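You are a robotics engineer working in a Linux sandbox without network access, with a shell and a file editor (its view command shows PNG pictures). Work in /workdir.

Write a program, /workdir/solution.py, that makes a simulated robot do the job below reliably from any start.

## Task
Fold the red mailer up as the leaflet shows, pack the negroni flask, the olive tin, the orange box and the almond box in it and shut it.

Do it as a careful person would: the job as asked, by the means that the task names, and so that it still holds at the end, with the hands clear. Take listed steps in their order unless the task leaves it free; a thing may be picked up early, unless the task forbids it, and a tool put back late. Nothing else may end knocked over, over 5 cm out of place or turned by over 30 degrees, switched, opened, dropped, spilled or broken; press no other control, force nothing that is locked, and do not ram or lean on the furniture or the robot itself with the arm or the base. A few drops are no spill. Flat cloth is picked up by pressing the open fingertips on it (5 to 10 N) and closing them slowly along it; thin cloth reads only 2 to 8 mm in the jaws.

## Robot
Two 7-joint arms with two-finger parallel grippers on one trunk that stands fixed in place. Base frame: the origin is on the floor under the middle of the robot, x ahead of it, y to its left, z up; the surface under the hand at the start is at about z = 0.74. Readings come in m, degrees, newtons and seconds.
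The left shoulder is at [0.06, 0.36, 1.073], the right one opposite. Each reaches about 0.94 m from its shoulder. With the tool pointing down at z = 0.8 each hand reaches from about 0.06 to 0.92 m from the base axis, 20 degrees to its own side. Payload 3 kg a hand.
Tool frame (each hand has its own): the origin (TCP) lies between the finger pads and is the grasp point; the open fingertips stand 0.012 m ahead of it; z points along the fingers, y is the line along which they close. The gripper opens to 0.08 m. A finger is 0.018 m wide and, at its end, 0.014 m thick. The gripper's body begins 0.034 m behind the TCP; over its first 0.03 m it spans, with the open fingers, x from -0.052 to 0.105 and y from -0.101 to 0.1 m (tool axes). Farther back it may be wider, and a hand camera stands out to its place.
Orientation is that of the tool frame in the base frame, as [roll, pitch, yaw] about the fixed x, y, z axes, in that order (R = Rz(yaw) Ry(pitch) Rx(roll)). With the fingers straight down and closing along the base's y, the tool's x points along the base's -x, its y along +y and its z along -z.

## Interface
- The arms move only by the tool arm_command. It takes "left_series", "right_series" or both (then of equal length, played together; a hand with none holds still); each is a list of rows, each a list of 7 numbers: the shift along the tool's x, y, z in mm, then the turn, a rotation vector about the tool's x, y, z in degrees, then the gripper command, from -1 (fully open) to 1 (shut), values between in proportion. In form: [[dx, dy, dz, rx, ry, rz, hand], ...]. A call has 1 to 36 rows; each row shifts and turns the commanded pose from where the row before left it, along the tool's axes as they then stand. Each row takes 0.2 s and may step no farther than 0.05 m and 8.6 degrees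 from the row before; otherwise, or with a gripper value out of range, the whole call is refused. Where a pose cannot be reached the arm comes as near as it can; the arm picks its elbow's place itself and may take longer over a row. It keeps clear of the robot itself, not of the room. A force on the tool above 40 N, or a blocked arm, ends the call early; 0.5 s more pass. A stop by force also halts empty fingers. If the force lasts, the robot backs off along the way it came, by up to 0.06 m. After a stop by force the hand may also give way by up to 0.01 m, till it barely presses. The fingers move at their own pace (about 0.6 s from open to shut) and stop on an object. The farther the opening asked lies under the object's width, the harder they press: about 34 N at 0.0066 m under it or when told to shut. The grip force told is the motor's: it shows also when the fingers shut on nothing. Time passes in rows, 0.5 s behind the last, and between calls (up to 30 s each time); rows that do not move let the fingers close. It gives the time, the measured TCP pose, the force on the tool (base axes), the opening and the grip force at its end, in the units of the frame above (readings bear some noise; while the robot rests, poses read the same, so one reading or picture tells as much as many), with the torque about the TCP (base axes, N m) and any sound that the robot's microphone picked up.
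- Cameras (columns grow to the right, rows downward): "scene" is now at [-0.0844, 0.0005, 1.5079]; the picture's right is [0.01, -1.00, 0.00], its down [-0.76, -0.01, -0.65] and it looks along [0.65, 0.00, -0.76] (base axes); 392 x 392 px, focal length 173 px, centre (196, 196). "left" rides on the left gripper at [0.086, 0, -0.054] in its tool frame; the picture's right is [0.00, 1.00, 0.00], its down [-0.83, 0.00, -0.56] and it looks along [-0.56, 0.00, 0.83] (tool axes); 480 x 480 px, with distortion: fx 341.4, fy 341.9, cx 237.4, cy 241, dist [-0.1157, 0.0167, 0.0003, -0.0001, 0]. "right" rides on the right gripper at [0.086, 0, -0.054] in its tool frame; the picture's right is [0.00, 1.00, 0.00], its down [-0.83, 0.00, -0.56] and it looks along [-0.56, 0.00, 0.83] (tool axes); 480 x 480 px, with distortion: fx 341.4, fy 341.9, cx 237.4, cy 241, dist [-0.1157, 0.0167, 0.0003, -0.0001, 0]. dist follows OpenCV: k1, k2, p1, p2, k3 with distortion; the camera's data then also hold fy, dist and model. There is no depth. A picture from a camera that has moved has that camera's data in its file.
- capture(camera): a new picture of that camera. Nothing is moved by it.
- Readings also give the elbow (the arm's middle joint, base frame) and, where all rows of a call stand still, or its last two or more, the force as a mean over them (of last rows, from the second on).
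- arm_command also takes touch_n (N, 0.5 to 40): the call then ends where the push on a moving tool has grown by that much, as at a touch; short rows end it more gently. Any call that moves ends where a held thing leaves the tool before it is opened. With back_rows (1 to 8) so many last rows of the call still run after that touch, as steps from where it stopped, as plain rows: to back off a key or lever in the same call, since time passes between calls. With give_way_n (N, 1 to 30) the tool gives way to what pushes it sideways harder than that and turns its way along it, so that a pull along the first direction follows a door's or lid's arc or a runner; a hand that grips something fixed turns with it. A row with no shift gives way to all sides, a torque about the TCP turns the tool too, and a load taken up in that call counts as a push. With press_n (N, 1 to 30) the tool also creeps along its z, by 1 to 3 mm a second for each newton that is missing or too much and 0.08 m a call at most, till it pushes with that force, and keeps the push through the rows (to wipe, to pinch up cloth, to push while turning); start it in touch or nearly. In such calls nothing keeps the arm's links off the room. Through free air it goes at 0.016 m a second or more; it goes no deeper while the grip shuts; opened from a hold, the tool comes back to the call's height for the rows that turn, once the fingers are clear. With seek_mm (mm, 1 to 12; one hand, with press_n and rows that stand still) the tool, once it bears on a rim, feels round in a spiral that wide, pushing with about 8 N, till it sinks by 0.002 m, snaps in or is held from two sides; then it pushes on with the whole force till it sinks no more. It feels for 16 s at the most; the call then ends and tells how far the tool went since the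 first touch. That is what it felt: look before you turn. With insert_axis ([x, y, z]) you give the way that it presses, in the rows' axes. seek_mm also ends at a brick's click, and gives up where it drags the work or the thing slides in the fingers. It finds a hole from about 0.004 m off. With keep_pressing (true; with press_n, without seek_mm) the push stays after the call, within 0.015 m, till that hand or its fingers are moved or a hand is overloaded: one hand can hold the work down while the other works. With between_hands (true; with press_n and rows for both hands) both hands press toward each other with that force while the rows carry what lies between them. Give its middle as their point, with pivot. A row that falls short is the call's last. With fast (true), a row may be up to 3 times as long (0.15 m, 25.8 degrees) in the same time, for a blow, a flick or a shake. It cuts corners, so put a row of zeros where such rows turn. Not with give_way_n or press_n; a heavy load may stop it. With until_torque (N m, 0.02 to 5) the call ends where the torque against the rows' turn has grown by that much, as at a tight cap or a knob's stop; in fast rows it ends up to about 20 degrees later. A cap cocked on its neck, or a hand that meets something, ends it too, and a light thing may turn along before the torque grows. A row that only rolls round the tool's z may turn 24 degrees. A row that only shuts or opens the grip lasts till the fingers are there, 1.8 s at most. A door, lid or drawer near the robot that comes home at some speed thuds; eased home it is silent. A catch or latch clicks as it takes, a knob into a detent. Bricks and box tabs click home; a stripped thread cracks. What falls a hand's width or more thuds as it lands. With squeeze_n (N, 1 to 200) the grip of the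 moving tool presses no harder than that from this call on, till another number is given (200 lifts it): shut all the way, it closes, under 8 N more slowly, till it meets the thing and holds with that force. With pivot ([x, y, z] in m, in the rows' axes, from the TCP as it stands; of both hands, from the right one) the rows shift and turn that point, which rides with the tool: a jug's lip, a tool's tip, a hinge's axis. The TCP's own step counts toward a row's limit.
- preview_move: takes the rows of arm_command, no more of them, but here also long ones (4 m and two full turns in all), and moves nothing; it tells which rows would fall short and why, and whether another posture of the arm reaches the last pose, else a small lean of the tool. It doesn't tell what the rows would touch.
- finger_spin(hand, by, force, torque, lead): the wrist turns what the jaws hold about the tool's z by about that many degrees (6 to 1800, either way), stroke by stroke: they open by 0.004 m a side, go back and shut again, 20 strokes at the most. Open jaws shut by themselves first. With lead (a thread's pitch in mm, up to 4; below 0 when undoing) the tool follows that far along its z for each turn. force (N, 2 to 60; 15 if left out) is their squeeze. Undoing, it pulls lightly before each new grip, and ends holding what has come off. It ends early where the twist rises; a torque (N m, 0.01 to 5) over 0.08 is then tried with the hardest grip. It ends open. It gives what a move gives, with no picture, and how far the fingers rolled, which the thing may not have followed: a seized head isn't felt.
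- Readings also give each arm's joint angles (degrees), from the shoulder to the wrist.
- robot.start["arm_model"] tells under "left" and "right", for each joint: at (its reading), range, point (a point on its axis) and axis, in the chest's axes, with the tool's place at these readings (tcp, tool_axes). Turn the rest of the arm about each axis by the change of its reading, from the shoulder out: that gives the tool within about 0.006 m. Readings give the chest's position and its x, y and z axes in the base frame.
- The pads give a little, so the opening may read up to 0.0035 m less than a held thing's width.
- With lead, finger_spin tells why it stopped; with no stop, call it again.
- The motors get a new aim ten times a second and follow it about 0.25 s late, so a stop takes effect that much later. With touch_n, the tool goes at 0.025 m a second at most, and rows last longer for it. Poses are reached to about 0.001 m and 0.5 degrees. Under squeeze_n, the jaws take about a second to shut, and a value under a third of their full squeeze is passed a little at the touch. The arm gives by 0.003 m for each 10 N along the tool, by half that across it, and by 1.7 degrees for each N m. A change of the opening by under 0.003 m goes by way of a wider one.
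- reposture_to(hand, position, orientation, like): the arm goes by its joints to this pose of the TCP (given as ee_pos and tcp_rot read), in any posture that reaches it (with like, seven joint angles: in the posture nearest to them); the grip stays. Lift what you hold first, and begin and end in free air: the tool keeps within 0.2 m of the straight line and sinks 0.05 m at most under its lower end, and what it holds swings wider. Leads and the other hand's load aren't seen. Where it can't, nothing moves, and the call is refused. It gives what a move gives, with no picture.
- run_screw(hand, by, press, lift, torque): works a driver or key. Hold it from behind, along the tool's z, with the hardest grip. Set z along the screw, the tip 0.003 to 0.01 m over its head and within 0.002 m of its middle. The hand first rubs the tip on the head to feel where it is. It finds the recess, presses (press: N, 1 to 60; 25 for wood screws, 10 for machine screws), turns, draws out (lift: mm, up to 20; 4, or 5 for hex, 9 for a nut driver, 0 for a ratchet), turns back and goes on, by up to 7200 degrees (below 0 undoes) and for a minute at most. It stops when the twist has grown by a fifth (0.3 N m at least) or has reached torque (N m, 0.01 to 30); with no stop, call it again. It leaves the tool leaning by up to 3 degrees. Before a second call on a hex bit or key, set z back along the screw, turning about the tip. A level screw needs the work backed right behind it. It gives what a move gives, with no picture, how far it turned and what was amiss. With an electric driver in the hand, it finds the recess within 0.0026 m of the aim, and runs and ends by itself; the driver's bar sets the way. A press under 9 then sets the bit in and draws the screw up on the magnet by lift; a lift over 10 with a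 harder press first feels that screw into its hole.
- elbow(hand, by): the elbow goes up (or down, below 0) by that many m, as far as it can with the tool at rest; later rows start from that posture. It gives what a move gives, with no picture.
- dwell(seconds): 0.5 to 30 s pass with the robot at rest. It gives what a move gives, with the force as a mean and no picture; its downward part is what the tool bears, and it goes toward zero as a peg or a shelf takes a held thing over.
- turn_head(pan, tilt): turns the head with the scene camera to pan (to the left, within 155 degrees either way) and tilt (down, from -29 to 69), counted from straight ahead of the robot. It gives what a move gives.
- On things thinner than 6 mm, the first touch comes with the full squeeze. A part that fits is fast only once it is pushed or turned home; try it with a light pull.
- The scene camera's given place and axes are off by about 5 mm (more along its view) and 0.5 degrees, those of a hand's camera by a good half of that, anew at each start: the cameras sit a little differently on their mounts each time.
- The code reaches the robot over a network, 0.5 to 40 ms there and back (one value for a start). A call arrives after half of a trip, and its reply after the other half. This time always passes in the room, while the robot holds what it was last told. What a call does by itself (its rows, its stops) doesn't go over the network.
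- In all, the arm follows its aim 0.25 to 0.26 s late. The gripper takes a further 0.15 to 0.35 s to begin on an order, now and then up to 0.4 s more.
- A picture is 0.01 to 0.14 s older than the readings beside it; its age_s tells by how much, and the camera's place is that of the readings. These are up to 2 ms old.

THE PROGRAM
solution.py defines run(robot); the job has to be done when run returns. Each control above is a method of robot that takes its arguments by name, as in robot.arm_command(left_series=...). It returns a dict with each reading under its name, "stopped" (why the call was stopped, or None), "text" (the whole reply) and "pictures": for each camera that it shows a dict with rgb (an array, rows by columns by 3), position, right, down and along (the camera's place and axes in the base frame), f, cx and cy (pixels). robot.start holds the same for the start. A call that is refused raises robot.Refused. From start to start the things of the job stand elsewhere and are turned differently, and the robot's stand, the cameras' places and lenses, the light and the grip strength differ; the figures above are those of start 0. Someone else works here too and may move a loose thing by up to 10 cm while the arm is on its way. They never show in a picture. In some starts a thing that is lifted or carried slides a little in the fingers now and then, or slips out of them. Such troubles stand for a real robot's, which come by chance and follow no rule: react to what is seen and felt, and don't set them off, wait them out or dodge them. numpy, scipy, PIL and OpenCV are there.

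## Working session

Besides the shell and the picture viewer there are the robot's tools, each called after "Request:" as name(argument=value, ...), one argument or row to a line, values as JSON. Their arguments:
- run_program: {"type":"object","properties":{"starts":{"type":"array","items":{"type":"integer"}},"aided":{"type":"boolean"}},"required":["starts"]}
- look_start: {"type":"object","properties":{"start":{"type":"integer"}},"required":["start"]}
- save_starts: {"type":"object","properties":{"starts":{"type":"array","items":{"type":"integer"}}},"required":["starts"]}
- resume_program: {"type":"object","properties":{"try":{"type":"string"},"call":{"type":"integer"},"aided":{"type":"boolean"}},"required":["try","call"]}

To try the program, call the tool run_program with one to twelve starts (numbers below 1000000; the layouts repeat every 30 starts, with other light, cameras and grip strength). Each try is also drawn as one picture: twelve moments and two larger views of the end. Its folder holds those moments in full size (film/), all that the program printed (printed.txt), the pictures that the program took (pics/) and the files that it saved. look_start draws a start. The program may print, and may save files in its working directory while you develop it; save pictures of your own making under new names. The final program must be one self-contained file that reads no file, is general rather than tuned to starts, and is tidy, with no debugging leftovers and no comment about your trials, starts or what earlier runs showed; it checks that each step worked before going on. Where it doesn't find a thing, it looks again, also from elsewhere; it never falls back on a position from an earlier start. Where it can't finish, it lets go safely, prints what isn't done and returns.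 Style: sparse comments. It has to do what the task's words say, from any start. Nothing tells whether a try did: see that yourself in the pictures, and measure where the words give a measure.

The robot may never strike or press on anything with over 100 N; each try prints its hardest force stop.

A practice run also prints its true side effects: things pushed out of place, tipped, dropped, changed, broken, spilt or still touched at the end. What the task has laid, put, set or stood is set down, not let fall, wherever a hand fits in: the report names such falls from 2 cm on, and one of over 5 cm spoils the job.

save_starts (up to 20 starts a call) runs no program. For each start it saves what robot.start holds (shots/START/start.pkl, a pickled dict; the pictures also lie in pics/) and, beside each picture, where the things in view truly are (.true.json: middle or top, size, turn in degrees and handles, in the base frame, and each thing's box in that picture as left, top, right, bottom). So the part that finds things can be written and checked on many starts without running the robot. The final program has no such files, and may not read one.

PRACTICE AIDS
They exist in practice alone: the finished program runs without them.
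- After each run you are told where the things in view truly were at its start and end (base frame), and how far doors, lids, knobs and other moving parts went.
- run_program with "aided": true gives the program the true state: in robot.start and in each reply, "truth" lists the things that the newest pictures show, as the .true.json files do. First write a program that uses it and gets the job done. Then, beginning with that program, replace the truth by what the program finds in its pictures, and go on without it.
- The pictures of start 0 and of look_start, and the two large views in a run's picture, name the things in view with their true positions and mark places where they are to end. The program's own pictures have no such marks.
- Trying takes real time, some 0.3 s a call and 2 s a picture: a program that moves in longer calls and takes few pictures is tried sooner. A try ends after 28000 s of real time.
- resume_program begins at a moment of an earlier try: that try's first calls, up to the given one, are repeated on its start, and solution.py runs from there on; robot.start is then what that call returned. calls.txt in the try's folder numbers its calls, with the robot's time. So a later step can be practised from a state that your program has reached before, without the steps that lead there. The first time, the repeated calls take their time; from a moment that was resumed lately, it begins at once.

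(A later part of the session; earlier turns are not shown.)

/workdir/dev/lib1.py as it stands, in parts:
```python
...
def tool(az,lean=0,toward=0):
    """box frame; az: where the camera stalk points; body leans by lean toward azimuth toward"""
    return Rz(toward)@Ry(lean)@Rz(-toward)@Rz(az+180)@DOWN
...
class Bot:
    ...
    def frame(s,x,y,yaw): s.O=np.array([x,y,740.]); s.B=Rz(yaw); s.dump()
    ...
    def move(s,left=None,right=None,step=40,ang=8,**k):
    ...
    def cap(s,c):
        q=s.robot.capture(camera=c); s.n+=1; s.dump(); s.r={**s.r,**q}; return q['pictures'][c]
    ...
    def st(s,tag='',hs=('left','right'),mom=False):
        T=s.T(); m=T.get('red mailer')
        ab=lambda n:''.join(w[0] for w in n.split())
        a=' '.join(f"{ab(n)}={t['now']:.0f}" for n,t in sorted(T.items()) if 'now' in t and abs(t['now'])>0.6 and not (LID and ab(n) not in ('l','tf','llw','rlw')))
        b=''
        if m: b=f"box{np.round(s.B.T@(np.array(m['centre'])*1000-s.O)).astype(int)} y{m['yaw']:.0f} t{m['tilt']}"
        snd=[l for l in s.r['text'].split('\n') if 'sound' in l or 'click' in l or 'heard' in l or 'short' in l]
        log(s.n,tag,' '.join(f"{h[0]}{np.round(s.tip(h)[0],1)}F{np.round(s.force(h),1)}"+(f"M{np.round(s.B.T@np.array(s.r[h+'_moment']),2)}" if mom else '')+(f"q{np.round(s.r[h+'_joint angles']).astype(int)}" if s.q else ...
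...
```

Request:
resume_program(
  try="065_start11",
  call=293,
  aided=true,
)

```text
start 11: the program ran to its end; ended at 568 s after 33 calls; force stops 0; side effects: none; picture: runs/066_start11/film.png
truly, at the start (base frame, m): red mailer middle [0.482, -0.016, 0.741], turned -97.0 degrees; negroni flask middle [0.531, 0.361, 0.749], turned -60.0 degrees; red mailer inside top [0.486, -0.017, 0.743], turned -97.0 degrees; olive tin middle [0.663, 0.245, 0.749], turned -61.0 degrees; orange box middle [0.517, -0.364, 0.749], turned -146.0 degrees; almond box middle [0.693, -0.383, 0.75], turned -96.0 degrees; red mailer right back ear middle [0.554, -0.147, 0.741], turned to 0.0 degrees (shut 90.0, open 0.0); red mailer right lid wing middle [0.645, -0.145, 0.741], turned to 0.0 degrees (shut 90.0, open 0.0); red mailer left inner wall middle [0.505, 0.175, 0.741], turned to 0.0 degrees (shut 90.0, open 0.0); red mailer left wall top middle [0.501, 0.143, 0.741], turned to 0.0 degrees (shut 90.0, open 0.0); red mailer right inner wall middle [0.459, -0.208, 0.741], turned to 0.0 degrees (shut 90.0, open 0.0); red mailer right wall top middle [0.463, -0.176, 0.741], turned to 0.0 degrees (shut 90.0, open 0.0); red mailer left back ear middle [0.583, 0.093, 0.741], turned to 0.0 degrees (shut 90.0, open 0.0); red mailer right outer wall middle [0.467, -0.144, 0.741], turned to -0.0 degrees (shut 90.0, open 0.0); red mailer left outer wall middle [0.497, 0.111, 0.741], turned to -0.0 degrees (shut 90.0, open 0.0); red mailer left lid wing middle [0.67, 0.07, 0.741], turned to 0.0 degrees (shut 90.0, open 0.0)
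truly, at the end (base frame, m): red mailer middle [0.606, 0.002, 0.741], turned -92.0 degrees; red mailer right wall top middle [0.603, -0.093, 0.801], turned to 86.6 degrees (shut 90.0, open 0.0); red mailer right outer wall middle [0.603, -0.097, 0.771], turned to 89.5 degrees (shut 90.0, open 0.0); red mailer right inner wall middle [0.604, -0.09, 0.772], turned to 92.6 degrees (shut 90.0, open 0.0); red mailer right lid wing middle [0.604, -0.084, 0.776], turned to 93.1 degrees (shut 90.0, open 0.0); red mailer right front ear middle [0.57, -0.092, 0.77], turned to 89.5 degrees (shut 90.0, open 0.0); red mailer left outer wall middle [0.609, 0.1, 0.771], turned to 89.5 degrees (shut 90.0, open 0.0); red mailer back wall middle [0.665, 0.0, 0.771], turned to 91.0 degrees (shut 90.0, open 0.0); red mailer lid middle [0.607, 0.002, 0.798], turned to 91.3 degrees (shut 90.0, open 0.0); red mailer tuck flap middle [0.55, 0.003, 0.77], turned to 88.3 degrees (shut 90.0, open 0.0); leaflet middle [0.887, -0.032, 0.873], turned -94.0 degrees; red mailer front wall middle [0.547, 0.003, 0.771], turned to 89.2 degrees (shut 90.0, open 0.0)
truly, parts that move: red mailer right back ear turns from 90 (shut) to 0 (open) degrees: 0 at the start, 0 to 0 on the way, 0 at the end; red mailer right lid wing turns from 90 (shut) to 0 (open) degrees: 0 at the start, 0 to 172 on the way, 93.1 at the end; red mailer left inner wall turns from 90 (shut) to 0 (open) degrees: 0 at the start, 0 to 0 on the way, 0 at the end; red mailer left wall top turns from 90 (shut) to 0 (open) degrees: 0 at the start, 0 to 90.8 on the way, 90.7 at the end; red mailer right inner wall turns from 90 (shut) to 0 (open) degrees: 0 at the start, 0 to 92.6 on the way, 92.6 at the end; red mailer right wall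 top turns from 90 (shut) to 0 (open) degrees: 0 at the start, 0 to 86.7 on the way, 86.6 at the end; red mailer left back ear turns from 90 (shut) to 0 (open) degrees: 0 at the start, 0 to 0 on the way, 0 at the end; red mailer right outer wall turns from 90 (shut) to 0 (open) degrees: -0 at the start, -0 to 89.5 on the way, 89.5 at the end
```

```bash
cd /workdir; dev/lg
```

```text
22:57:47
STOP stopped in row 5 (left hand): the held thing left the tool; the commanded pose is now the measured one
294 78 l[58.8 -30.6 78.7]F[0. -1.8 1.2] r[85.2 76.6 46.1]F[-0. 0.6 -0.4] box[0 1 1] y-92 t0 llw=93 l=73 rlw=93 tf=102
295 opened l[58.8 -30.5 78.7]F[0.9 -0.2 1.1] r[85.2 76.6 46.1]F[0.4 0. -0.3] box[0 1 1] y-92 t0 llw=93 l=73 rlw=93 tf=102
297 down l[58.2 -30.2 73.2]F[-0.2 -0.2 -0.3] box[0 1 1] y-92 t0 llw=93 l=73 rlw=93 tf=102
301 pressed l[58.8 -30. 70.1]F[0.8 -0.2 4.3] r[85.2 76.5 46.2]F[0.2 0. 0.7] box[0 1 1] y-92 t0 llw=93 l=73 rlw=93 tf=102
310 pressed l[58.8 -29.8 58.]F[-1.3 -1.8 4.9] r[85.2 76.5 46.2]F[0. -0.1 0.] box[0 1 1] y-92 t0 llw=93 l=87 rlw=93 tf=93
315 pressed l[59. -29. 54.]F[-1.3 -1.9 11.1] r[85.3 76.5 46.3]F[0.9 0.2 0.1] box[0 1 1] y-92 t0 llw=93 l=91 rlw=93 tf=88
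319 pressed l[59.1 -28.7 53.5]F[-2. -2.6 16.6] r[85.3 76.5 46.4]F[0.8 0.9 -0.6] box[0 1 1] y-92 t0 llw=93 l=91 rlw=93 tf=88
320 up l[58.5 -31. 57.8]F[0.4 0.3 -0.3] box[0 1 1] y-92 t0 llw=93 l=91 rlw=93 tf=88
322 up l[57.1 -30.3 117.9]F[-0.1 -0.7 -0.1] box[0 1 1] y-92 t0 llw=93 l=91 rlw=93 tf=88
326 end l[-250.4 -28.4 150.1]F[-0.4 0.2 0.] r[221.2 87.9 58.5]F[-0.3 -0.9 -0.2] box[0 1 1] y-92 t0 l=91 rlw=93 tf=88
```

View /workdir/runs/066_start11/film.png

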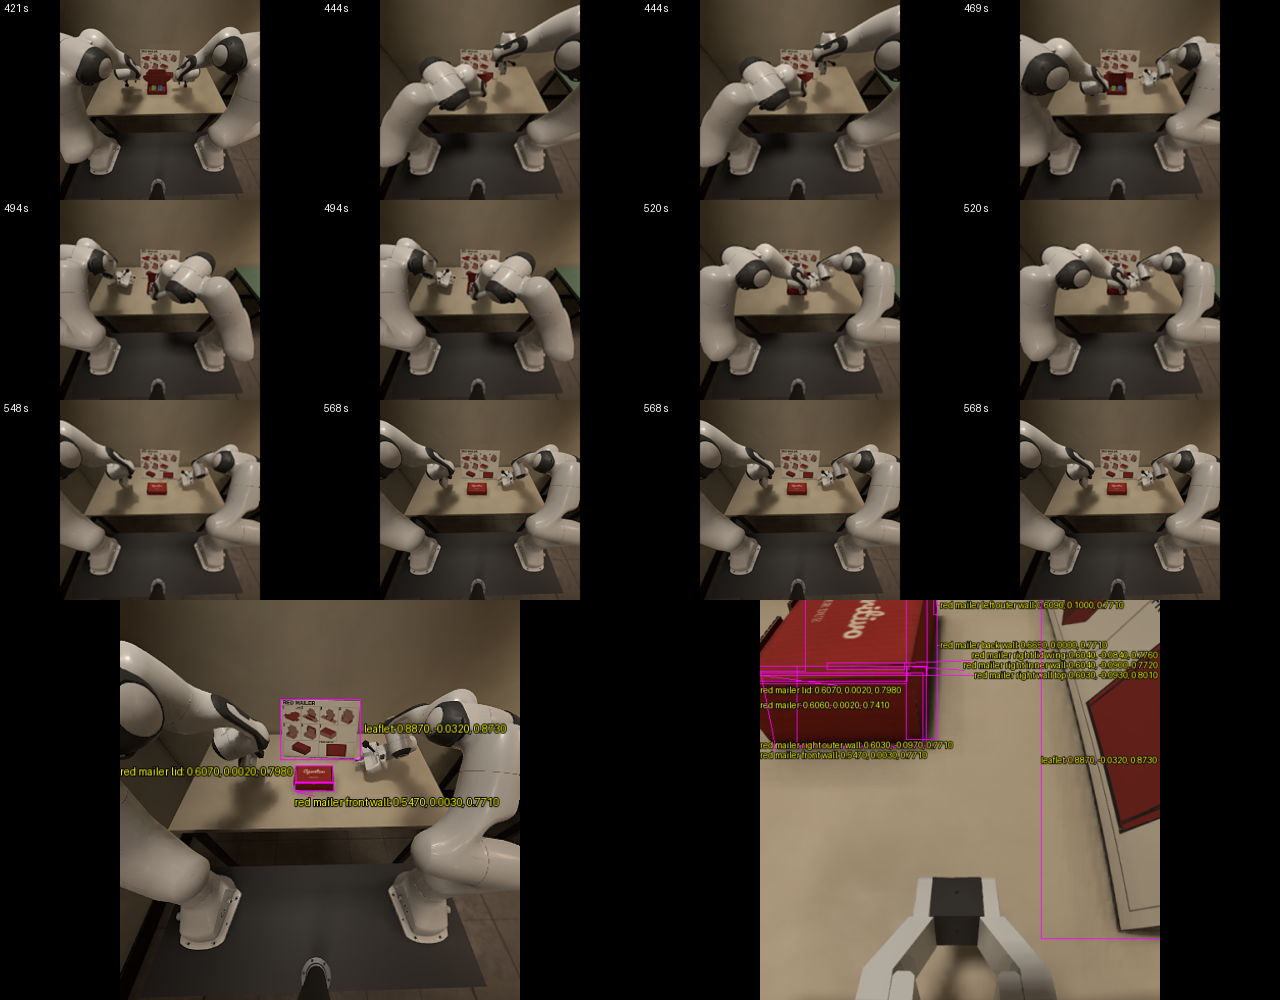

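```bash
cd /workdir; for n in 023 024 025 026 027 028; do d=$(ls -d runs/${n}_*); echo "=== $d"; awk '/^def main/{p=1} p' $d/solution.py; head -2 $d/calls.txt | cut -c1-100; done
```

```text
=== runs/023_start11
def main(robot):
    b=Bot(robot); L=['left']; b.frame(384.6,-16,-90.57)
    b.move(left=[((-100,0,80),),((-60,-130,80),tool(-90,10,-90),-1),((0,-135,40),tool(-90,32,-90))],right=[((100,60,80),),((100,70,80),tool(45,15,90),-1),((60,40,60),tool(90,30,90))])
    b.go('right',((0,0,30),),((0,0,13),)); b.go('right',((0,0,8),),step=3); b.go('right',((0,0,1.5),),step=1.5); b.cap('left'); b.st('press')
    b.go('left',((0,-135,0),),pushf(-12,58,32),pushf(-12,50,32),step=15); b.st('under')
    ln=lambda t: np.interp(t,[60,100,140],[32,22,0])
    def to(th,a0,r=49,h=('left','right')):
        b.go('left',*[pushf(t,r,ln(t)) for t in np.linspace(a0,th,int(abs(th-a0)/7)+2)[1:]]); meanF(b,'left'); b.st(th,h); return th
    a=-12
    for th in (15,30,45,60,45,30,15,60,75,90,75,60,45,30,90,105): a=to(th,a)
    b.cap('left')
    b.go('right',((0,0,12),),step=4); b.st('holder off'); b.go('right',((0,30,60),),((150,100,120),))
    for th in (120,135,150): a=to(th,a,h=L)
    for i in range(2): b.wait(8); b.st('wait',L)
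    for th in (135,120,105,90,70): a=to(th,a,h=L)
    b.cap('scene'); b.wait(10); b.st('end',L)
1 0.1 s capture
2 3.0 s arm_command
=== runs/024_start11
def main(robot):
    b=Bot(robot); L=['left']
    drag(b,383,30,-180,n=6)
    b.move(left=[((55,-80,80),),((72,-140,60),tool(-90,30,-90),1)],right=[((-55,80,80),),((-10,40,60),tool(90,30,90),-1)]); b.cap('left'); b.cap('right'); fit_flat(b)
    b.go('right',((-12,0,30),),((-12,0,13),)); b.go('right',((-12,0,8),),step=3); b.go('right',((-12,0,1.5),),step=1.5); b.st('press')
    b.go('left',((72,-135,0),),pushf(-12,66,30,72,1),pushf(-12,50,30,72,1),step=15); b.st('under')
    ln=lambda t: np.interp(t,[60,100,140],[30,22,0])
    def to(th,a0,r=49,h=('left','right')):
        b.go('left',*[pushf(t,r,ln(t),72,1) for t in np.linspace(a0,th,int(abs(th-a0)/7)+2)[1:]]); meanF(b,'left'); b.st(th,h); return th
    a=-12
    for th in (15,30,45,60,45,30,15,60,75,90,75,60,45,30,90,105): a=to(th,a)
    b.cap('left')
    b.go('right',((-12,0,12),),step=4); b.st('holder off'); b.go('right',((0,30,60),),((0,200,120),))
    for th in (120,135,150): a=to(th,a,h=L)
    for i in range(2): b.wait(8); b.st('wait',L)
    for th in (135,120,105,90,70): a=to(th,a,h=L)
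    b.cap('scene'); b.wait(10); b.st('end',L)
1 0.1 s capture
2 3.8 s arm_command
=== runs/025_start11
def main(robot):
    b=Bot(robot); L=['left']
    ln=lambda t: np.interp(t,[60,100,140],[30,25,20])
    def to(th,a0,r=49,h=('left','right')):
        b.go('left',*[pushf(t,r,ln(t),72,1) for t in np.linspace(a0,th,int(abs(th-a0)/7)+2)[1:]]); meanF(b,'left'); b.st(th,h); return th
    b.cap('left'); a=105
    a=to(40,a,h=L); b.wait(10); b.st('rest',L); a=to(105,a,h=L)
    for i in range(3): b.wait(10); b.st('hold',L)
    a=to(40,a,h=L); b.wait(10); b.st('rest',L)
    b.go('right',((-12,0,12),),step=4); b.go('right',((-12,35,20),tool(90,33,90)),((-12,35,13),)); b.go('right',((-12,35,8),),step=3); b.go('right',((-12,35,2),),step=1.5); b.st('press')
    for th in (120,45,135,55,150,65,165,70): a=to(th,a)
    b.wait(10); b.st('end',L)
1 0.1 s capture
2 3.8 s arm_command
=== runs/026_start11
def main(robot):
    b=Bot(robot); L=['left']
    b.move(left=[((55,-80,80),),((72,-140,60),tool(-90,30,-90),1)],right=[((-55,80,80),),((-10,40,60),tool(90,33,90),-1)]); b.cap('left'); b.cap('right'); fit_flat(b)
    hold(b,'right',-12,12,tool(90,33,90),-1,33)
    P=lambda t,r=50: pushw(-1,t,r,30,72,1)
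    b.go('left',((72,-135,0),),P(-12,66),P(-12,56),step=15); b.st('under')
    b.go('left',*[P(t,np.interp(t,[-12,30],[56,50])) for t in arc(-12,120)]); b.st(120)
    b.go('left',*[P(t) for t in arc(120,150,4)]); b.st(150); b.wait(4); b.st('held')
    b.go('left',*[P(t) for t in arc(150,70,9)]); b.st('back')
    unhold(b,'right')
    b.move(left=[((72,-110,110),),((-100,-130,130),tool(-135,15,180),G(36)),((-150,-24,80),tool(180,28,180))],right=[((0,120,110),),((62,305,60),tool(90,30,90),1)])
    b.cap('left'); b.cap('right')
    hold(b,'left',-148,-24,tool(180,28,180),G(36),28)
    P=lambda t,r=216: pushw(1,t,r,30,62,1)
    b.go('right',((62,305,0),),P(-3,232),P(-3,220),step=15); b.st('under')
    for a,c in ((-3,15),(15,40),(40,70),(70,95),(95,120)):
        b.go('right',*[P(t,np.interp(t,[-3,20,60,90],[220,214,208,205])) for t in arc(a,c,5)]); b.st(c)
    b.cap('scene')
    b.go('right',*[P(t,205) for t in arc(120,45,7)]); b.st('back')
    b.cap('scene')
1 0.1 s capture
2 3.8 s arm_command
=== runs/027_start11
def main(robot):
    b=Bot(robot); L=['left']; b.frame(381,29.5,-178.5)
    b.move(left=[((55,-80,80),),((72,-140,60),tool(-90,30,-90),1)],right=[((-55,80,80),),((-10,40,60),tool(90,33,90),-1)]); b.cap('left'); b.cap('right'); fit_flat(b)
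    hold(b,'right',-12,12,tool(90,33,90),-1,33)
    P=lambda t,r=50: pushw(-1,t,r,30,72,1)
    b.go('left',((72,-135,0),),P(-12,66),P(-12,56),step=15); b.st('under')
    b.go('left',*[P(t,np.interp(t,[-12,30],[56,50])) for t in arc(-12,120)]); b.st(120)
    b.go('left',*[P(t) for t in arc(120,150,4)]); b.st(150); b.wait(4); b.st('held')
    b.go('left',*[P(t) for t in arc(150,70,9)]); b.st('back')
    unhold(b,'right')
    b.move(left=[((72,-110,110),),((-100,-130,130),tool(-135,15,180),G(36)),((-150,-24,80),tool(180,28,180))],right=[((0,120,110),),((62,305,60),tool(90,30,90),1)])
    b.cap('left'); b.cap('right')
    hold(b,'left',-148,-24,tool(180,28,180),G(36),28)
    P=lambda t,r=216: pushw(1,t,r,30,62,1)
    b.go('right',((62,305,0),),P(-3,232),P(-3,220),step=15); b.st('under')
    for a,c in ((-3,15),(15,40),(40,70),(70,95),(95,120)):
        b.go('right',*[P(t,np.interp(t,[-3,20,60,90],[220,214,208,205])) for t in arc(a,c,5)]); b.st(c)
    b.cap('scene')
    b.go('right',*[P(t,205) for t in arc(120,45,7)]); b.st('back')
    b.cap('scene')
1 0.1 s capture
2 3.8 s arm_command
=== runs/028_start11
def main(robot):
    b=Bot(robot); L=['left']; b.frame(381,29.5,-178.5); b.q=True; b.st('start')
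    b.move(left=[((55,-80,80),),((72,-140,60),tool(-90,18,-90),1)],right=[((-55,80,80),),((-10,40,60),tool(90,33,90),-1)]); b.cap('left'); b.cap('right'); fit_flat(b)
    hold(b,'right',-12,15,tool(90,33,90),-1,33)
    P=lambda t,r=50: pushw(-1,t,r,np.interp(t,[60,120],[18,22]),72,1)
    b.go('left',((72,-138,0),),P(-18,68),P(-18,56),step=15); b.st('under')
    b.go('left',*[P(t,np.interp(t,[-18,40],[56,50])) for t in arc(-18,120)]); b.st(120)
    b.go('left',*[P(t) for t in arc(120,151,4)]); b.st(150); b.wait(3)
    b.go('left',*[P(t) for t in arc(151,70,9)]); b.st('back')
    unhold(b,'right')
    b.move(left=[((72,-110,100),tool(-90)),((-100,-130,130),tool(-135,0,180),G(36)),((-150,-24,80),tool(180,28,180))],right=[((0,60,70),tool(90)),((62,305,60),tool(90,18,90),1)])
    b.cap('left'); b.cap('right')
    hold(b,'left',-148,-24,tool(180,28,180),G(36),28)
    P=lambda t,r=216: pushw(1,t,r,18,62,1)
    b.go('right',((62,305,0),),P(-5,234),P(-5,220),step=15); b.st('under')
    for a,c in ((-5,15),(15,40),(40,70),(70,95),(95,120)):
        b.go('right',*[P(t,np.interp(t,[-5,20,60,90],[220,214,208,205])) for t in arc(a,c,5)]); b.st(c)
    b.cap('scene')
    b.go('right',*[P(t,205) for t in arc(120,45,7)]); b.st('back')
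    b.cap('scene')
1 0.1 s capture
2 3.8 s arm_command
```

```bash
cd /workdir; for n in 036 037 046 047 052 053 054 055 058; do d=$(ls -d runs/${n}_*); echo "=== $d  resume n=$(grep -o "^RESUME= {'n': [0-9]*" $d/solution.py | grep -o '[0-9]*$') last=$(tail -1 $d/calls.txt)"; awk '/^def main/{p=1} p' $d/solution.py; done
```

```text
=== runs/036_start11  resume n=55 last=74 105.8 s capture
def main(robot):
    b=Bot(robot); b.q=True; b.frame(435,150,180)
    backwall(b); b.cap('scene')
=== runs/037_start11  resume n=44 last=67 88.2 s capture
def main(robot):
    b=Bot(robot); L=['left']; b.q=False
    unhold(b,'right')
    b.move(left=[((72,-110,100),None,G(36))],right=[((-40,100,90),None,1),((-60,240,160),tool(90))])
    b.jump('left',(-25,-62,110),tool(180))
    pinch(b,'left',-25,180)
    b.rel('left',[0,0,2]); carry(b,'left',425,120,180); b.rel('left',[0,0,-2])
    backwall(b); b.cap('scene')
=== runs/046_start11  resume n=71 last=103 154.3 s capture
def main(robot):
    b=Bot(robot); X=-40
    P=lambda t: flap((X,51),90,t,np.interp(t,[35,70,100,125],[215,185,100,54]),np.interp(t,[80,140],[55,12]))
    b.go('right',*[P(t) for t in arc(125,142,4)]); b.st(142)
    b.go('right',*[(None,)]*20,press_n=25); b.cmd['right']=b.meas('right'); b.st('pressed')
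    b.go('right',*[P(t) for t in arc(150,70,7)]); b.st('back')
    unhold(b,'left')
    b.move(left=[((-175,-40,110),),((-110,-62,110),tool(180,20,180),G(40))],right=[((-40,260,220),tool(90))]); b.cap('scene'); fit_flat2(b)
    pinch(b,'left',-65,180,27,20,180); b.st('pinch')
    b.rel('left',[0,0,2]); b.go('right',((0,420,220),)); carry(b,'left',560,0,180); carry(b,'left',610,0,-90); b.rel('left',[0,0,-6],step=2); b.cap('scene'); b.st('carried')
    b.go('right',((260,-40,150),tool(-90,20,0)))
    ears3(b,1); sideflap(b,1); rollover(b,1)
=== runs/047_start11  resume n=72 last=129 189.2 s capture
def main(robot):
    b=Bot(robot); X=-40
    P=lambda t: flap((X,51),90,t,np.interp(t,[35,70,100,125],[215,185,100,54]),np.interp(t,[80,140],[55,12]))
    b.go('right',*[(None,)]*20,press_n=28); b.cmd['right']=b.meas('right'); b.st('pressed')
    b.go('right',*[P(t) for t in arc(150,70,7)]); b.st('back'); resync(b,'right')
    unhold(b,'left')
    b.move(left=[((-175,-40,110),),((-110,-62,110),tool(180,20,180),G(40))],right=[((-40,260,220),tool(90))]); b.cap('scene'); fit_flat2(b)
    pinch(b,'left',-65,180,27,20,180); b.st('pinch')
    b.rel('left',[0,0,2]); b.go('right',((0,420,220),)); carry(b,'left',560,0,180); carry(b,'left',610,0,-90); b.rel('left',[0,0,-6],step=2); b.cap('scene'); b.st('carried')
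    b.go('right',((260,-40,150),tool(-90,20,0)))
    ears3(b,1); nudge(b,1); b.cap('scene'); b.st('nudged'); sideflap(b,1); b.cap('scene'); b.st('side'); rollover(b,1)
=== runs/052_start11  resume n=143 last=151 228.6 s capture
def main(robot):
    b=Bot(robot); m=1; h='right'; o='left'; N=[(None,),(None,)]
    def s(t): b.st(t,[h]); log(b.r[h+'_grip_width'],b.r[h+'_grasp_force'],[l for l in b.r['text'].split('\n') if l.split(':')[0].split('_')[0] not in('left','right','clock','chest position','chest axes','head pan, tilt') and 'allow' not in l])
    log(list(b.r))
    for z in (16,13,10,7):
        b.go(h,((95,-5,z),),*N,step=2); s('press')
    b.go(h,((95,-5,80),),step=10); b.cap(h); s('up')
    b.go(o,sidep(-1,122,110,128,58,0),step=8); b.cap('scene'); b.st('left off')
=== runs/053_start11  resume n=137 last=146 231.1 s capture
def main(robot):
    b=Bot(robot); m=1; h='right'; o='left'; N=[(None,),(None,)]
    def s(t): b.st(t,[h]); log(b.r[h+'_grip_width'],b.r[h+'_grasp_force'],[l for l in b.r['text'].split('\n') if l.split(':')[0].split('_')[0] not in('left','right','clock','chest position','chest axes','head pan, tilt') and 'allow' not in l],[k for k in b.r if 'sound' in k])
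    for z in (12,8,5):
        b.go(h,((95,-5,z),),*N,step=2); s('press')
    b.go(h,(None,None,G(12)),*N); s(12)
    b.go(h,((95,-5,4),),*N,step=2); s('press')
    b.go(h,((95,-5,24),),step=4); s('lift'); b.go(h,(None,None,G(40)),*N); s('opened'); b.wait(10); s('later'); b.cap(h)
=== runs/054_start11  resume n=145 last=204 329.5 s capture
def main(robot):
    b=Bot(robot); h='right'; o='left'; resync(b,h); resync(b,o)
    b.go(h,((95,-5,85),)); b.go(o,sidep(-1,122,110,128,58,0),sidep(-1,220,110,128,58,0),step=15)
    b.go(h,((100,-50,100),tool(0,20,0),G(40)))
    pinch(b,h,60,0,30,20,0); b.st('pinch'); b.rel(h,[0,0,-4],step=2); b.cap('scene'); b.st('pinch')
    ears3(b,-1); sideflap(b,-1); rollover(b,-1); b.cap('scene'); b.st('end')
=== runs/055_start11  resume n=183 last=207 334.6 s capture
def main(robot):
    b=Bot(robot); seat(b,-1); b.cap('scene'); b.st('end')
=== runs/058_start11  resume n=249 last=257 420.9 s capture
def main(robot):
    b=Bot(robot); b.st('start'); N=[(None,),(None,)]; h='right'
    log(b.r['right_grip_width'])
    b.cmd[h]=b.meas(h)
    if b.r['right_grip_width']<0.03 or b.tip(h)[0][0]>60:
        b.go('right',((200,-10,110),None,-1),((330,-20,130),tool(270))); b.cap('scene')
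        pack(b,'right','almond box',35,21)
    else:
        b.go(h,((35,2,30.5),),step=15); b.st('down',[h]); b.go(h,(None,None,G(48)),*N,*N); b.go(h,((35,0,90),),step=20); b.go(h,((250,-10,100),))
    b.go('left',((-100,-30,170),tool(270,10,270),-1)); b.cap('left'); b.go('left',((-250,-10,130),)); b.cap('scene'); b.st('end')
    for n,t in b.T().items():
        if 'size' in t and 'centre' in t: log(n,np.round(b.B.T@(np.array(t['centre'])*1000-b.O)),t['yaw'],t['tilt'])
```

```bash
cd /workdir; cat dev/rect.py dev/top.py; cat dev/arm.py; ls shots/3/pics; python3 - <<'E'
import json,glob,numpy as np
for n in range(30):
    T={}
    for f in glob.glob(f'shots/{n}/pics/*.true.json'):
        for t in json.load(open(f))['things']: T[t['name']]=t
    s=f'{n:2d} '
    for k in ('red mailer','leaflet','negroni flask','olive tin','orange box','almond box'):
        t=T.get(k)
        if not t: s+=k[:3]+' -- '; continue
        c=np.array(t['centre'])*1000
        r=np.hypot(c[0]-60,abs(c[1])-360)
        s+=f"{k[:3]} {c[0]:.0f},{c[1]:.0f},{t['yaw']:.0f}"+(f" z{c[2]:.0f}" if k=='red mailer' else '')+('*' if r>760 and k!='leaflet' else '')+' | '
    print(s)
for k in ('leaflet','negroni flask','olive tin','orange box','almond box'): print(k,T[k].get('size'))
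E
```

```text
import json,pickle,numpy as np,cv2
def project(cam,P):
    d=P-np.array(cam['position'])
    z=d@np.array(cam['along']); x=d@np.array(cam['right'])/z; y=d@np.array(cam['down'])/z
    if 'dist' in cam:
        k1,k2,p1,p2,k3=cam['dist']; r2=x*x+y*y; s=1+k1*r2+k2*r2*r2+k3*r2**3
        x,y=x*s+2*p1*x*y+p2*(r2+2*x*x), y*s+p1*(r2+2*y*y)+2*p2*x*y
    return np.stack([cam['f']*x+cam['cx'],cam.get('fy',cam['f'])*y+cam['cy']],-1)
if __name__=='__main__':
    d='runs/004_start11/pics/010_left'
    cam=json.load(open(d+'.json')); im=cv2.imread(d+'.png')
    a=np.radians(-97); X=np.array([np.cos(a),np.sin(a),0]);Y=np.array([-np.sin(a),np.cos(a),0]);c=np.array([0.482,-0.016,0.742])
    k=3
    xs=np.arange(-240*k,240*k)/k/1000; ys=np.arange(300*k,-130*k,-1)/k/1000
    P=c+xs[None,:,None]*X+ys[:,None,None]*Y
    uv=project(cam,P).astype(np.float32)
    o=cv2.remap(im,uv[...,0],uv[...,1],cv2.INTER_CUBIC)
    o=np.clip(o*1.6,0,255).astype(np.uint8)
    for x in range(-240,240,20):
        cv2.putText(o,str(x),((x+240)*k-10,12),0,0.4,(255,255,255))
        for y in range(-120,300,20): cv2.circle(o,((x+240)*k,(300-y)*k),1,(255,255,0),-1)
    for y in range(-120,300,20): cv2.putText(o,str(y),(0,(300-y)*k+4),0,0.4,(255,255,255))
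    cv2.imwrite('dev/v.png',o)
import sys,pickle,json,numpy as np,cv2
sys.path.insert(0,'/workdir/dev')
from rect import project
def top(cam,im,k=2.0):
    xs=np.arange(1000,200,-k)/1000; ys=np.arange(700,-700,-k)/1000
    P=np.zeros((len(xs),len(ys),3)); P[...,0]=xs[:,None]; P[...,1]=ys[None]; P[...,2]=0.741
    uv=project(cam,P).astype(np.float32); o=cv2.remap(im,uv[...,0],uv[...,1],cv2.INTER_CUBIC)
    for x in range(300,1000,100):
        cv2.putText(o,str(x),(0,int((1000-x)/k)+4),0,0.35,(255,255,0))
        for y in range(-600,700,100): cv2.circle(o,(int((700-y)/k),int((1000-x)/k)),1,(255,255,0),-1)
    return o
if __name__=='__main__':
    L=[]
    for n in sys.argv[1:]:
        c=pickle.load(open(f'/workdir/shots/{n}/start.pkl','rb'))['pictures']['scene']; o=top(c,c['rgb'][...,::-1].copy()); cv2.putText(o,n,(40,20),0,.6,(0,255,255)); L.append(o)
    cv2.imwrite('/workdir/dev/v.png',np.vstack([np.hstack(L[i:i+2]) for i in range(0,len(L),2)]))
import pickle,numpy as np,sys
sys.path.insert(0,'/workdir/dev')
from lib1 import *
S=pickle.load(open('/workdir/shots/11/start.pkl','rb'))
def rod(a,t):
    K=np.array([[0,-a[2],a[1]],[a[2],0,-a[0]],[-a[1],a[0],0]]); return np.eye(3)+np.sin(t)*K+(1-np.cos(t))*K@K
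def fk(h,q):
    m=S['arm_model'][h]; R=np.eye(3); t=np.array([0,0,1.073]); P=[];A=[]
    for p,a,q0,qi in zip(np.array(m['point']),np.array(m['axis']),m['at'],q):
        a=a/np.linalg.norm(a); P.append(R@p+t); A.append(R@a)
        r=rod(a,np.radians(qi-q0)); t=t+R@(p-r@p); R=R@r
    return R@np.array(m['tcp'])+t, R@np.array(m['tool_axes']).T, np.array(P),np.array(A)
def ik(h,p,R,q=None,it=150,null=0.1):
    m=S['arm_model'][h]; rg=np.array(m['range']); home=np.array(m['at']); q=home.copy() if q is None else np.array(q,float)
    for i in range(it):
        x,Q,P,A=fk(h,q); e=np.r_[p-x,0.3*Rot.from_matrix(R@Q.T).as_rotvec()]
        J=np.vstack([np.cross(A,x-P).T,0.3*A.T]); Ji=J.T@np.linalg.inv(J@J.T+1e-4*np.eye(6))
        u=(q-rg.mean(1))/(rg[:,1]-rg[:,0])*2
        d=Ji@e-(np.eye(7)-Ji@J)@(u**7*0.5+0.1*np.radians(q-home)*[1,0,1,0,.3,0,0])*(null if i<it-15 else 0)
        d*=min(1,0.2/np.abs(d).max()); q=np.clip(q+np.degrees(d),rg[:,0],rg[:,1])
    return q,np.linalg.norm(e)*1000,P
def chk(h,tip,R,q=None,tag=''):
    q,e,P=ik(h,np.array(tip)/1000-R[:,2]*.012,R,q); rg=np.array(S['arm_model'][h]['range'])
    print(tag,h,np.round(q).astype(int),'err %.0f'%e,'margin %.0f'%np.minimum(q-rg[:,0],rg[:,1]-q).min(),'elbow',np.round(P[3],2),'wrist',np.round(P[4],2)); return q
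if __name__=='__main__':
    for x in (330,400,470):
      for y in (0,-100):
        for ln in (45,60,-40):
            chk('left',(x,y,740),tool(90,ln,180),tag=(x,y,ln))
def manifold(h,tip,R,n=14,seed=0):
    rs=np.random.RandomState(seed); rg=np.array(S['arm_model'][h]['range']); out=[]
    for i in range(n):
        q0=np.array([rs.uniform(-70,70),rs.uniform(0,50),rs.uniform(-70,70),140,rs.uniform(-130,130),rs.uniform(-20,60),rs.uniform(-150,60)])
        q,e,P=ik(h,np.array(tip)/1000-R[:,2]*.012,R,q0,it=60,null=0.05)
        if e<1: out.append((np.minimum(q-rg[:,0],rg[:,1]-q).min(),q))
    return sorted(out,key=lambda t:-t[0])
000_left.json
000_left.png
000_left.true.json
000_right.json
000_right.png
000_right.true.json
000_scene.json
000_scene.png
000_scene.true.json
 0 red 696,-77,114 z741 | lea -- neg 589,377,-108 | oli 703,253,22 | ora 607,-485,102 | alm 620,-364,73 | 
 1 red 524,119,-124 z741 | lea -- neg 482,385,120 | oli 627,371,56 | ora 628,-357,-168 | alm 502,-233,27 | 
 2 red 454,-107,-91 z741 | lea -- neg 493,258,-28 | oli 633,197,147 | ora 477,-439,-60 | alm 674,-435,10 | 
 3 red 534,-81,-38 z741 | lea -- neg 605,351,-92 | oli 516,182,35 | ora 685,-347,180 | alm 450,-316,88 | 
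 4 red 663,60,74 z741 | lea -- neg 754,317,24 | oli 753,450,-129 | ora 559,-325,124 | alm 688,-201,-81 | 
 5 red 530,-36,153 z741 | lea -- neg 469,287,148 | oli 678,280,39 | ora 753,-289,155 | alm 470,-420,77 | 
 6 red 598,-64,-114 z741 | lea -- neg 692,310,144 | oli 812,279,-68 | ora 808,-352,170 | alm 588,-369,154 | 
 7 red 668,-166,-3 z741 | lea -- neg 498,148,34 | oli 628,185,133 | ora 712,-486,122 | alm 626,-362,29 | 
 8 red 597,-49,-116 z741 | lea -- neg 632,280,123 | oli 889,238,-144* | ora 804,-325,145 | alm 596,-473,112 | 
 9 red 558,-69,-113 z741 | lea -- neg 620,362,163 | oli 677,205,125 | ora 712,-360,-31 | alm 505,-383,136 | 
10 red 577,24,-122 z741 | lea -- neg 716,309,-116 | oli 575,299,-113 | ora 739,-256,-158 | alm 623,-301,-175 | 
11 red 482,-16,-97 z741 | lea -- neg 531,361,-60 | oli 663,245,-61 | ora 517,-364,-146 | alm 693,-383,-96 | 
12 red 505,55,-107 z741 | lea -- neg 600,336,157 | oli 757,274,-150 | ora 639,-250,51 | alm 459,-272,-121 | 
13 red 539,25,-110 z741 | lea -- neg 726,251,-168 | oli 629,337,82 | ora 618,-362,-161 | alm 480,-393,56 | 
14 red 511,-52,-86 z741 | lea -- neg 588,373,129 | oli 765,184,129 | ora 582,-336,66 | alm 712,-239,-107 | 
15 red 494,-79,-89 z741 | lea -- neg 483,219,116 | oli 688,105,-56 | ora 537,-531,-124 | alm 507,-377,47 | 
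16 red 484,-66,-89 z741 | lea -- neg 538,268,165 | oli 625,176,-91 | ora 506,-338,-160 | alm 475,-489,-18 | 
17 red 614,-158,-89 z741 | lea -- neg 583,148,19 | oli 763,81,68 | ora 796,-448,-156 | alm 692,-440,15 | 
18 red 525,-13,-118 z741 | lea -- neg 436,285,-116 | oli 523,274,-105 | ora 414,-340,-151 | alm 652,-284,-75 | 
19 red 624,-98,138 z741 | lea -- neg 548,143,168 | oli 628,234,-155 | ora 726,-370,-159 | alm 581,-451,57 | 
20 red 550,12,-118 z741 | lea -- neg 655,390,-53 | oli 744,269,-104 | ora 597,-293,-34 | alm 615,-420,142 | 
21 red 565,-113,-109 z741 | lea -- neg 532,224,40 | oli 709,163,-68 | ora 777,-347,61 | alm 589,-538,15 | 
22 red 557,-22,-168 z741 | lea -- neg 416,326,128 | oli 640,281,-6 | ora 397,-212,54 | alm 386,-331,0 | 
23 red 539,-25,-79 z741 | lea -- neg 499,277,-122 | oli 609,222,-24 | ora 834,-360,-87* | alm 754,-286,92 | 
24 red 545,-141,-107 z741 | lea -- neg 567,250,8 | oli 719,113,-53 | ora 533,-511,-49 | alm 647,-423,121 | 
25 red 582,-57,-54 z741 | lea -- neg 597,500,-45 | oli 789,296,109 | ora 715,-324,3 | alm 572,-295,-90 | 
26 red 697,-198,81 z741 | lea -- neg 844,192,-172* | oli 609,154,-106 | ora 611,-526,22 | alm 534,-394,-119 | 
27 red 537,-193,-79 z741 | lea -- neg 492,279,-50 | oli 630,131,-117 | ora 735,-383,-83 | alm 580,-496,64 | 
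28 red 553,53,-89 z741 | lea -- neg 751,405,-67 | oli 704,268,-156 | ora 647,-288,-16 | alm 754,-207,130 | 
29 red 465,74,-83 z741 | lea -- neg 449,361,-1 | oli 660,369,124 | ora 750,-156,153 | alm 497,-370,150 | Traceback (most recent call last):
  File "<stdin>", line 14, in <module>
KeyError: 'leaflet'
```

View /workdir/dev/all_a.png

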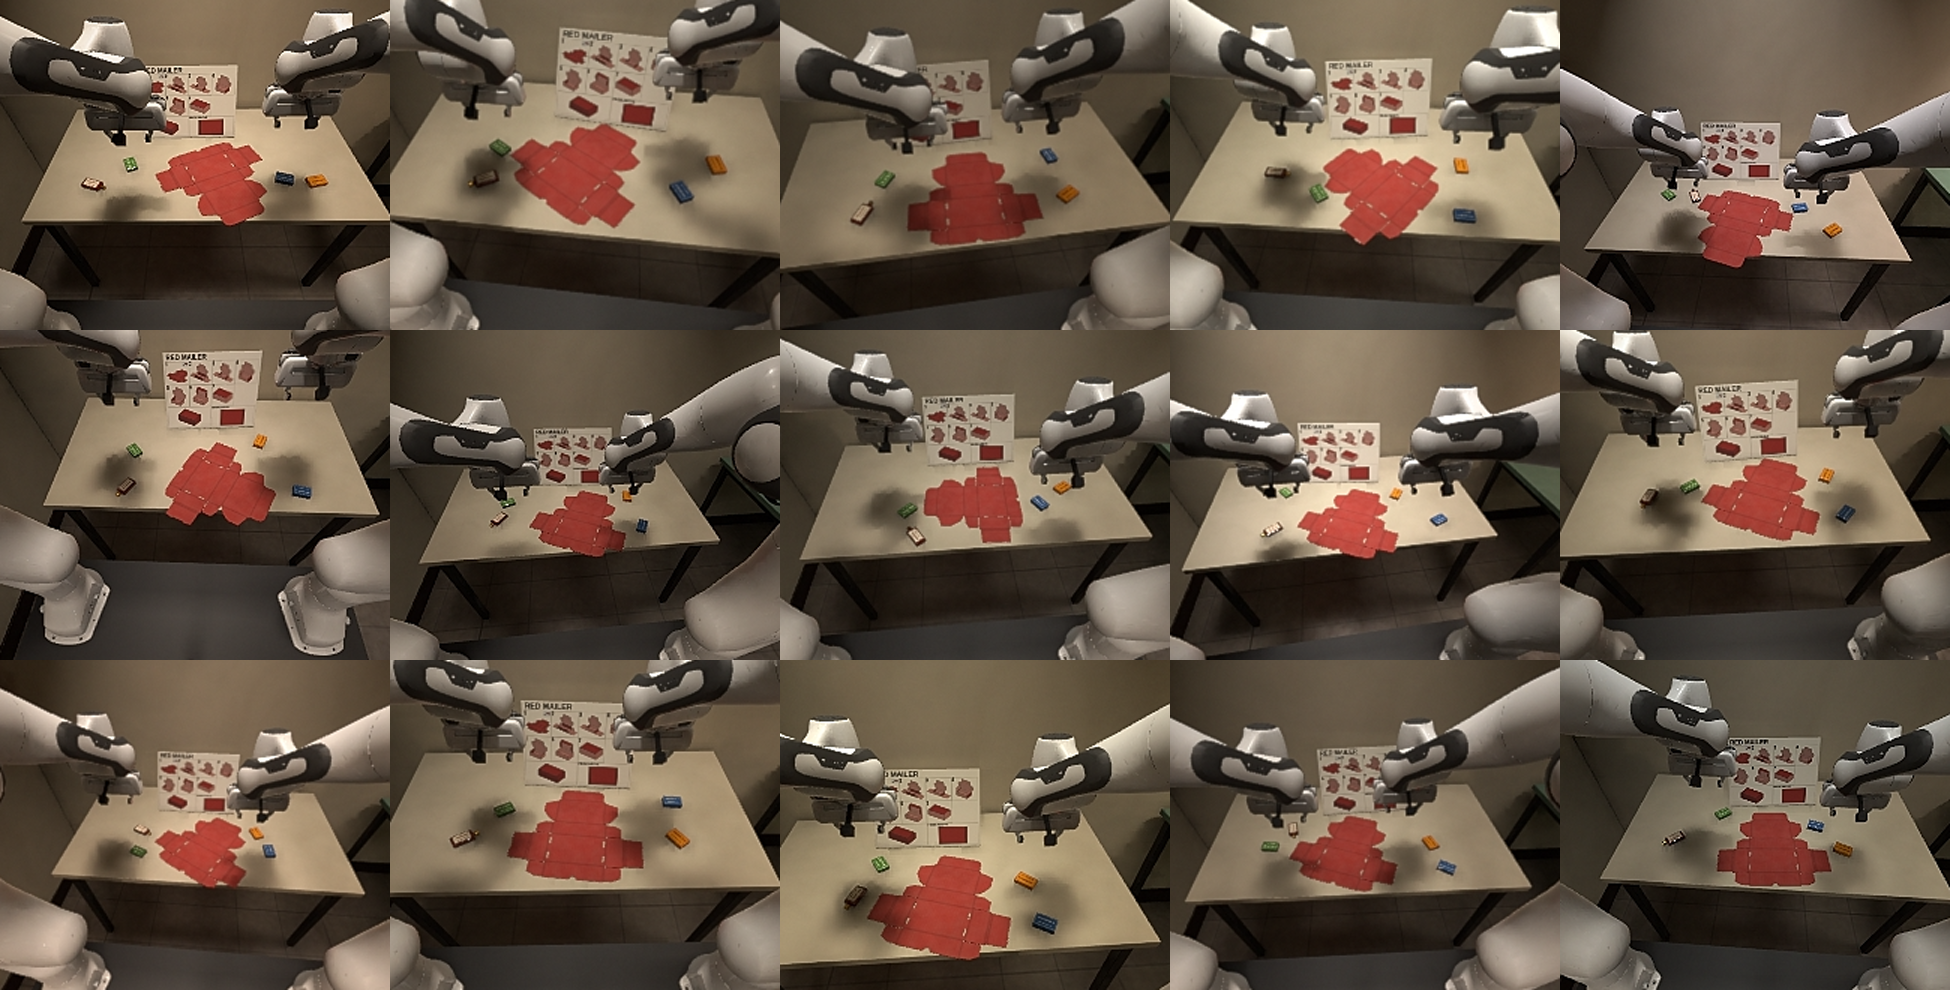

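```bash
cd /workdir; dev/mk <<'E'
def main(robot):
    b=Bot(robot); b.frame(0,0,0); b.q=True
    def look(x,y,z,az,ln):
        b.move(left=[((x,y,z),tool(az,ln,az+180),1)],right=[((x,-y,z),tool(-az,ln,180-az),1)],step=48); b.st('look'); b.cap('left'); b.cap('right')
    look(510,300,365,180,16)
    look(540,240,300,140,10)
    look(600,220,260,90,5)
    look(640,200,190,45,0)
E
```

```text
(no output)
```

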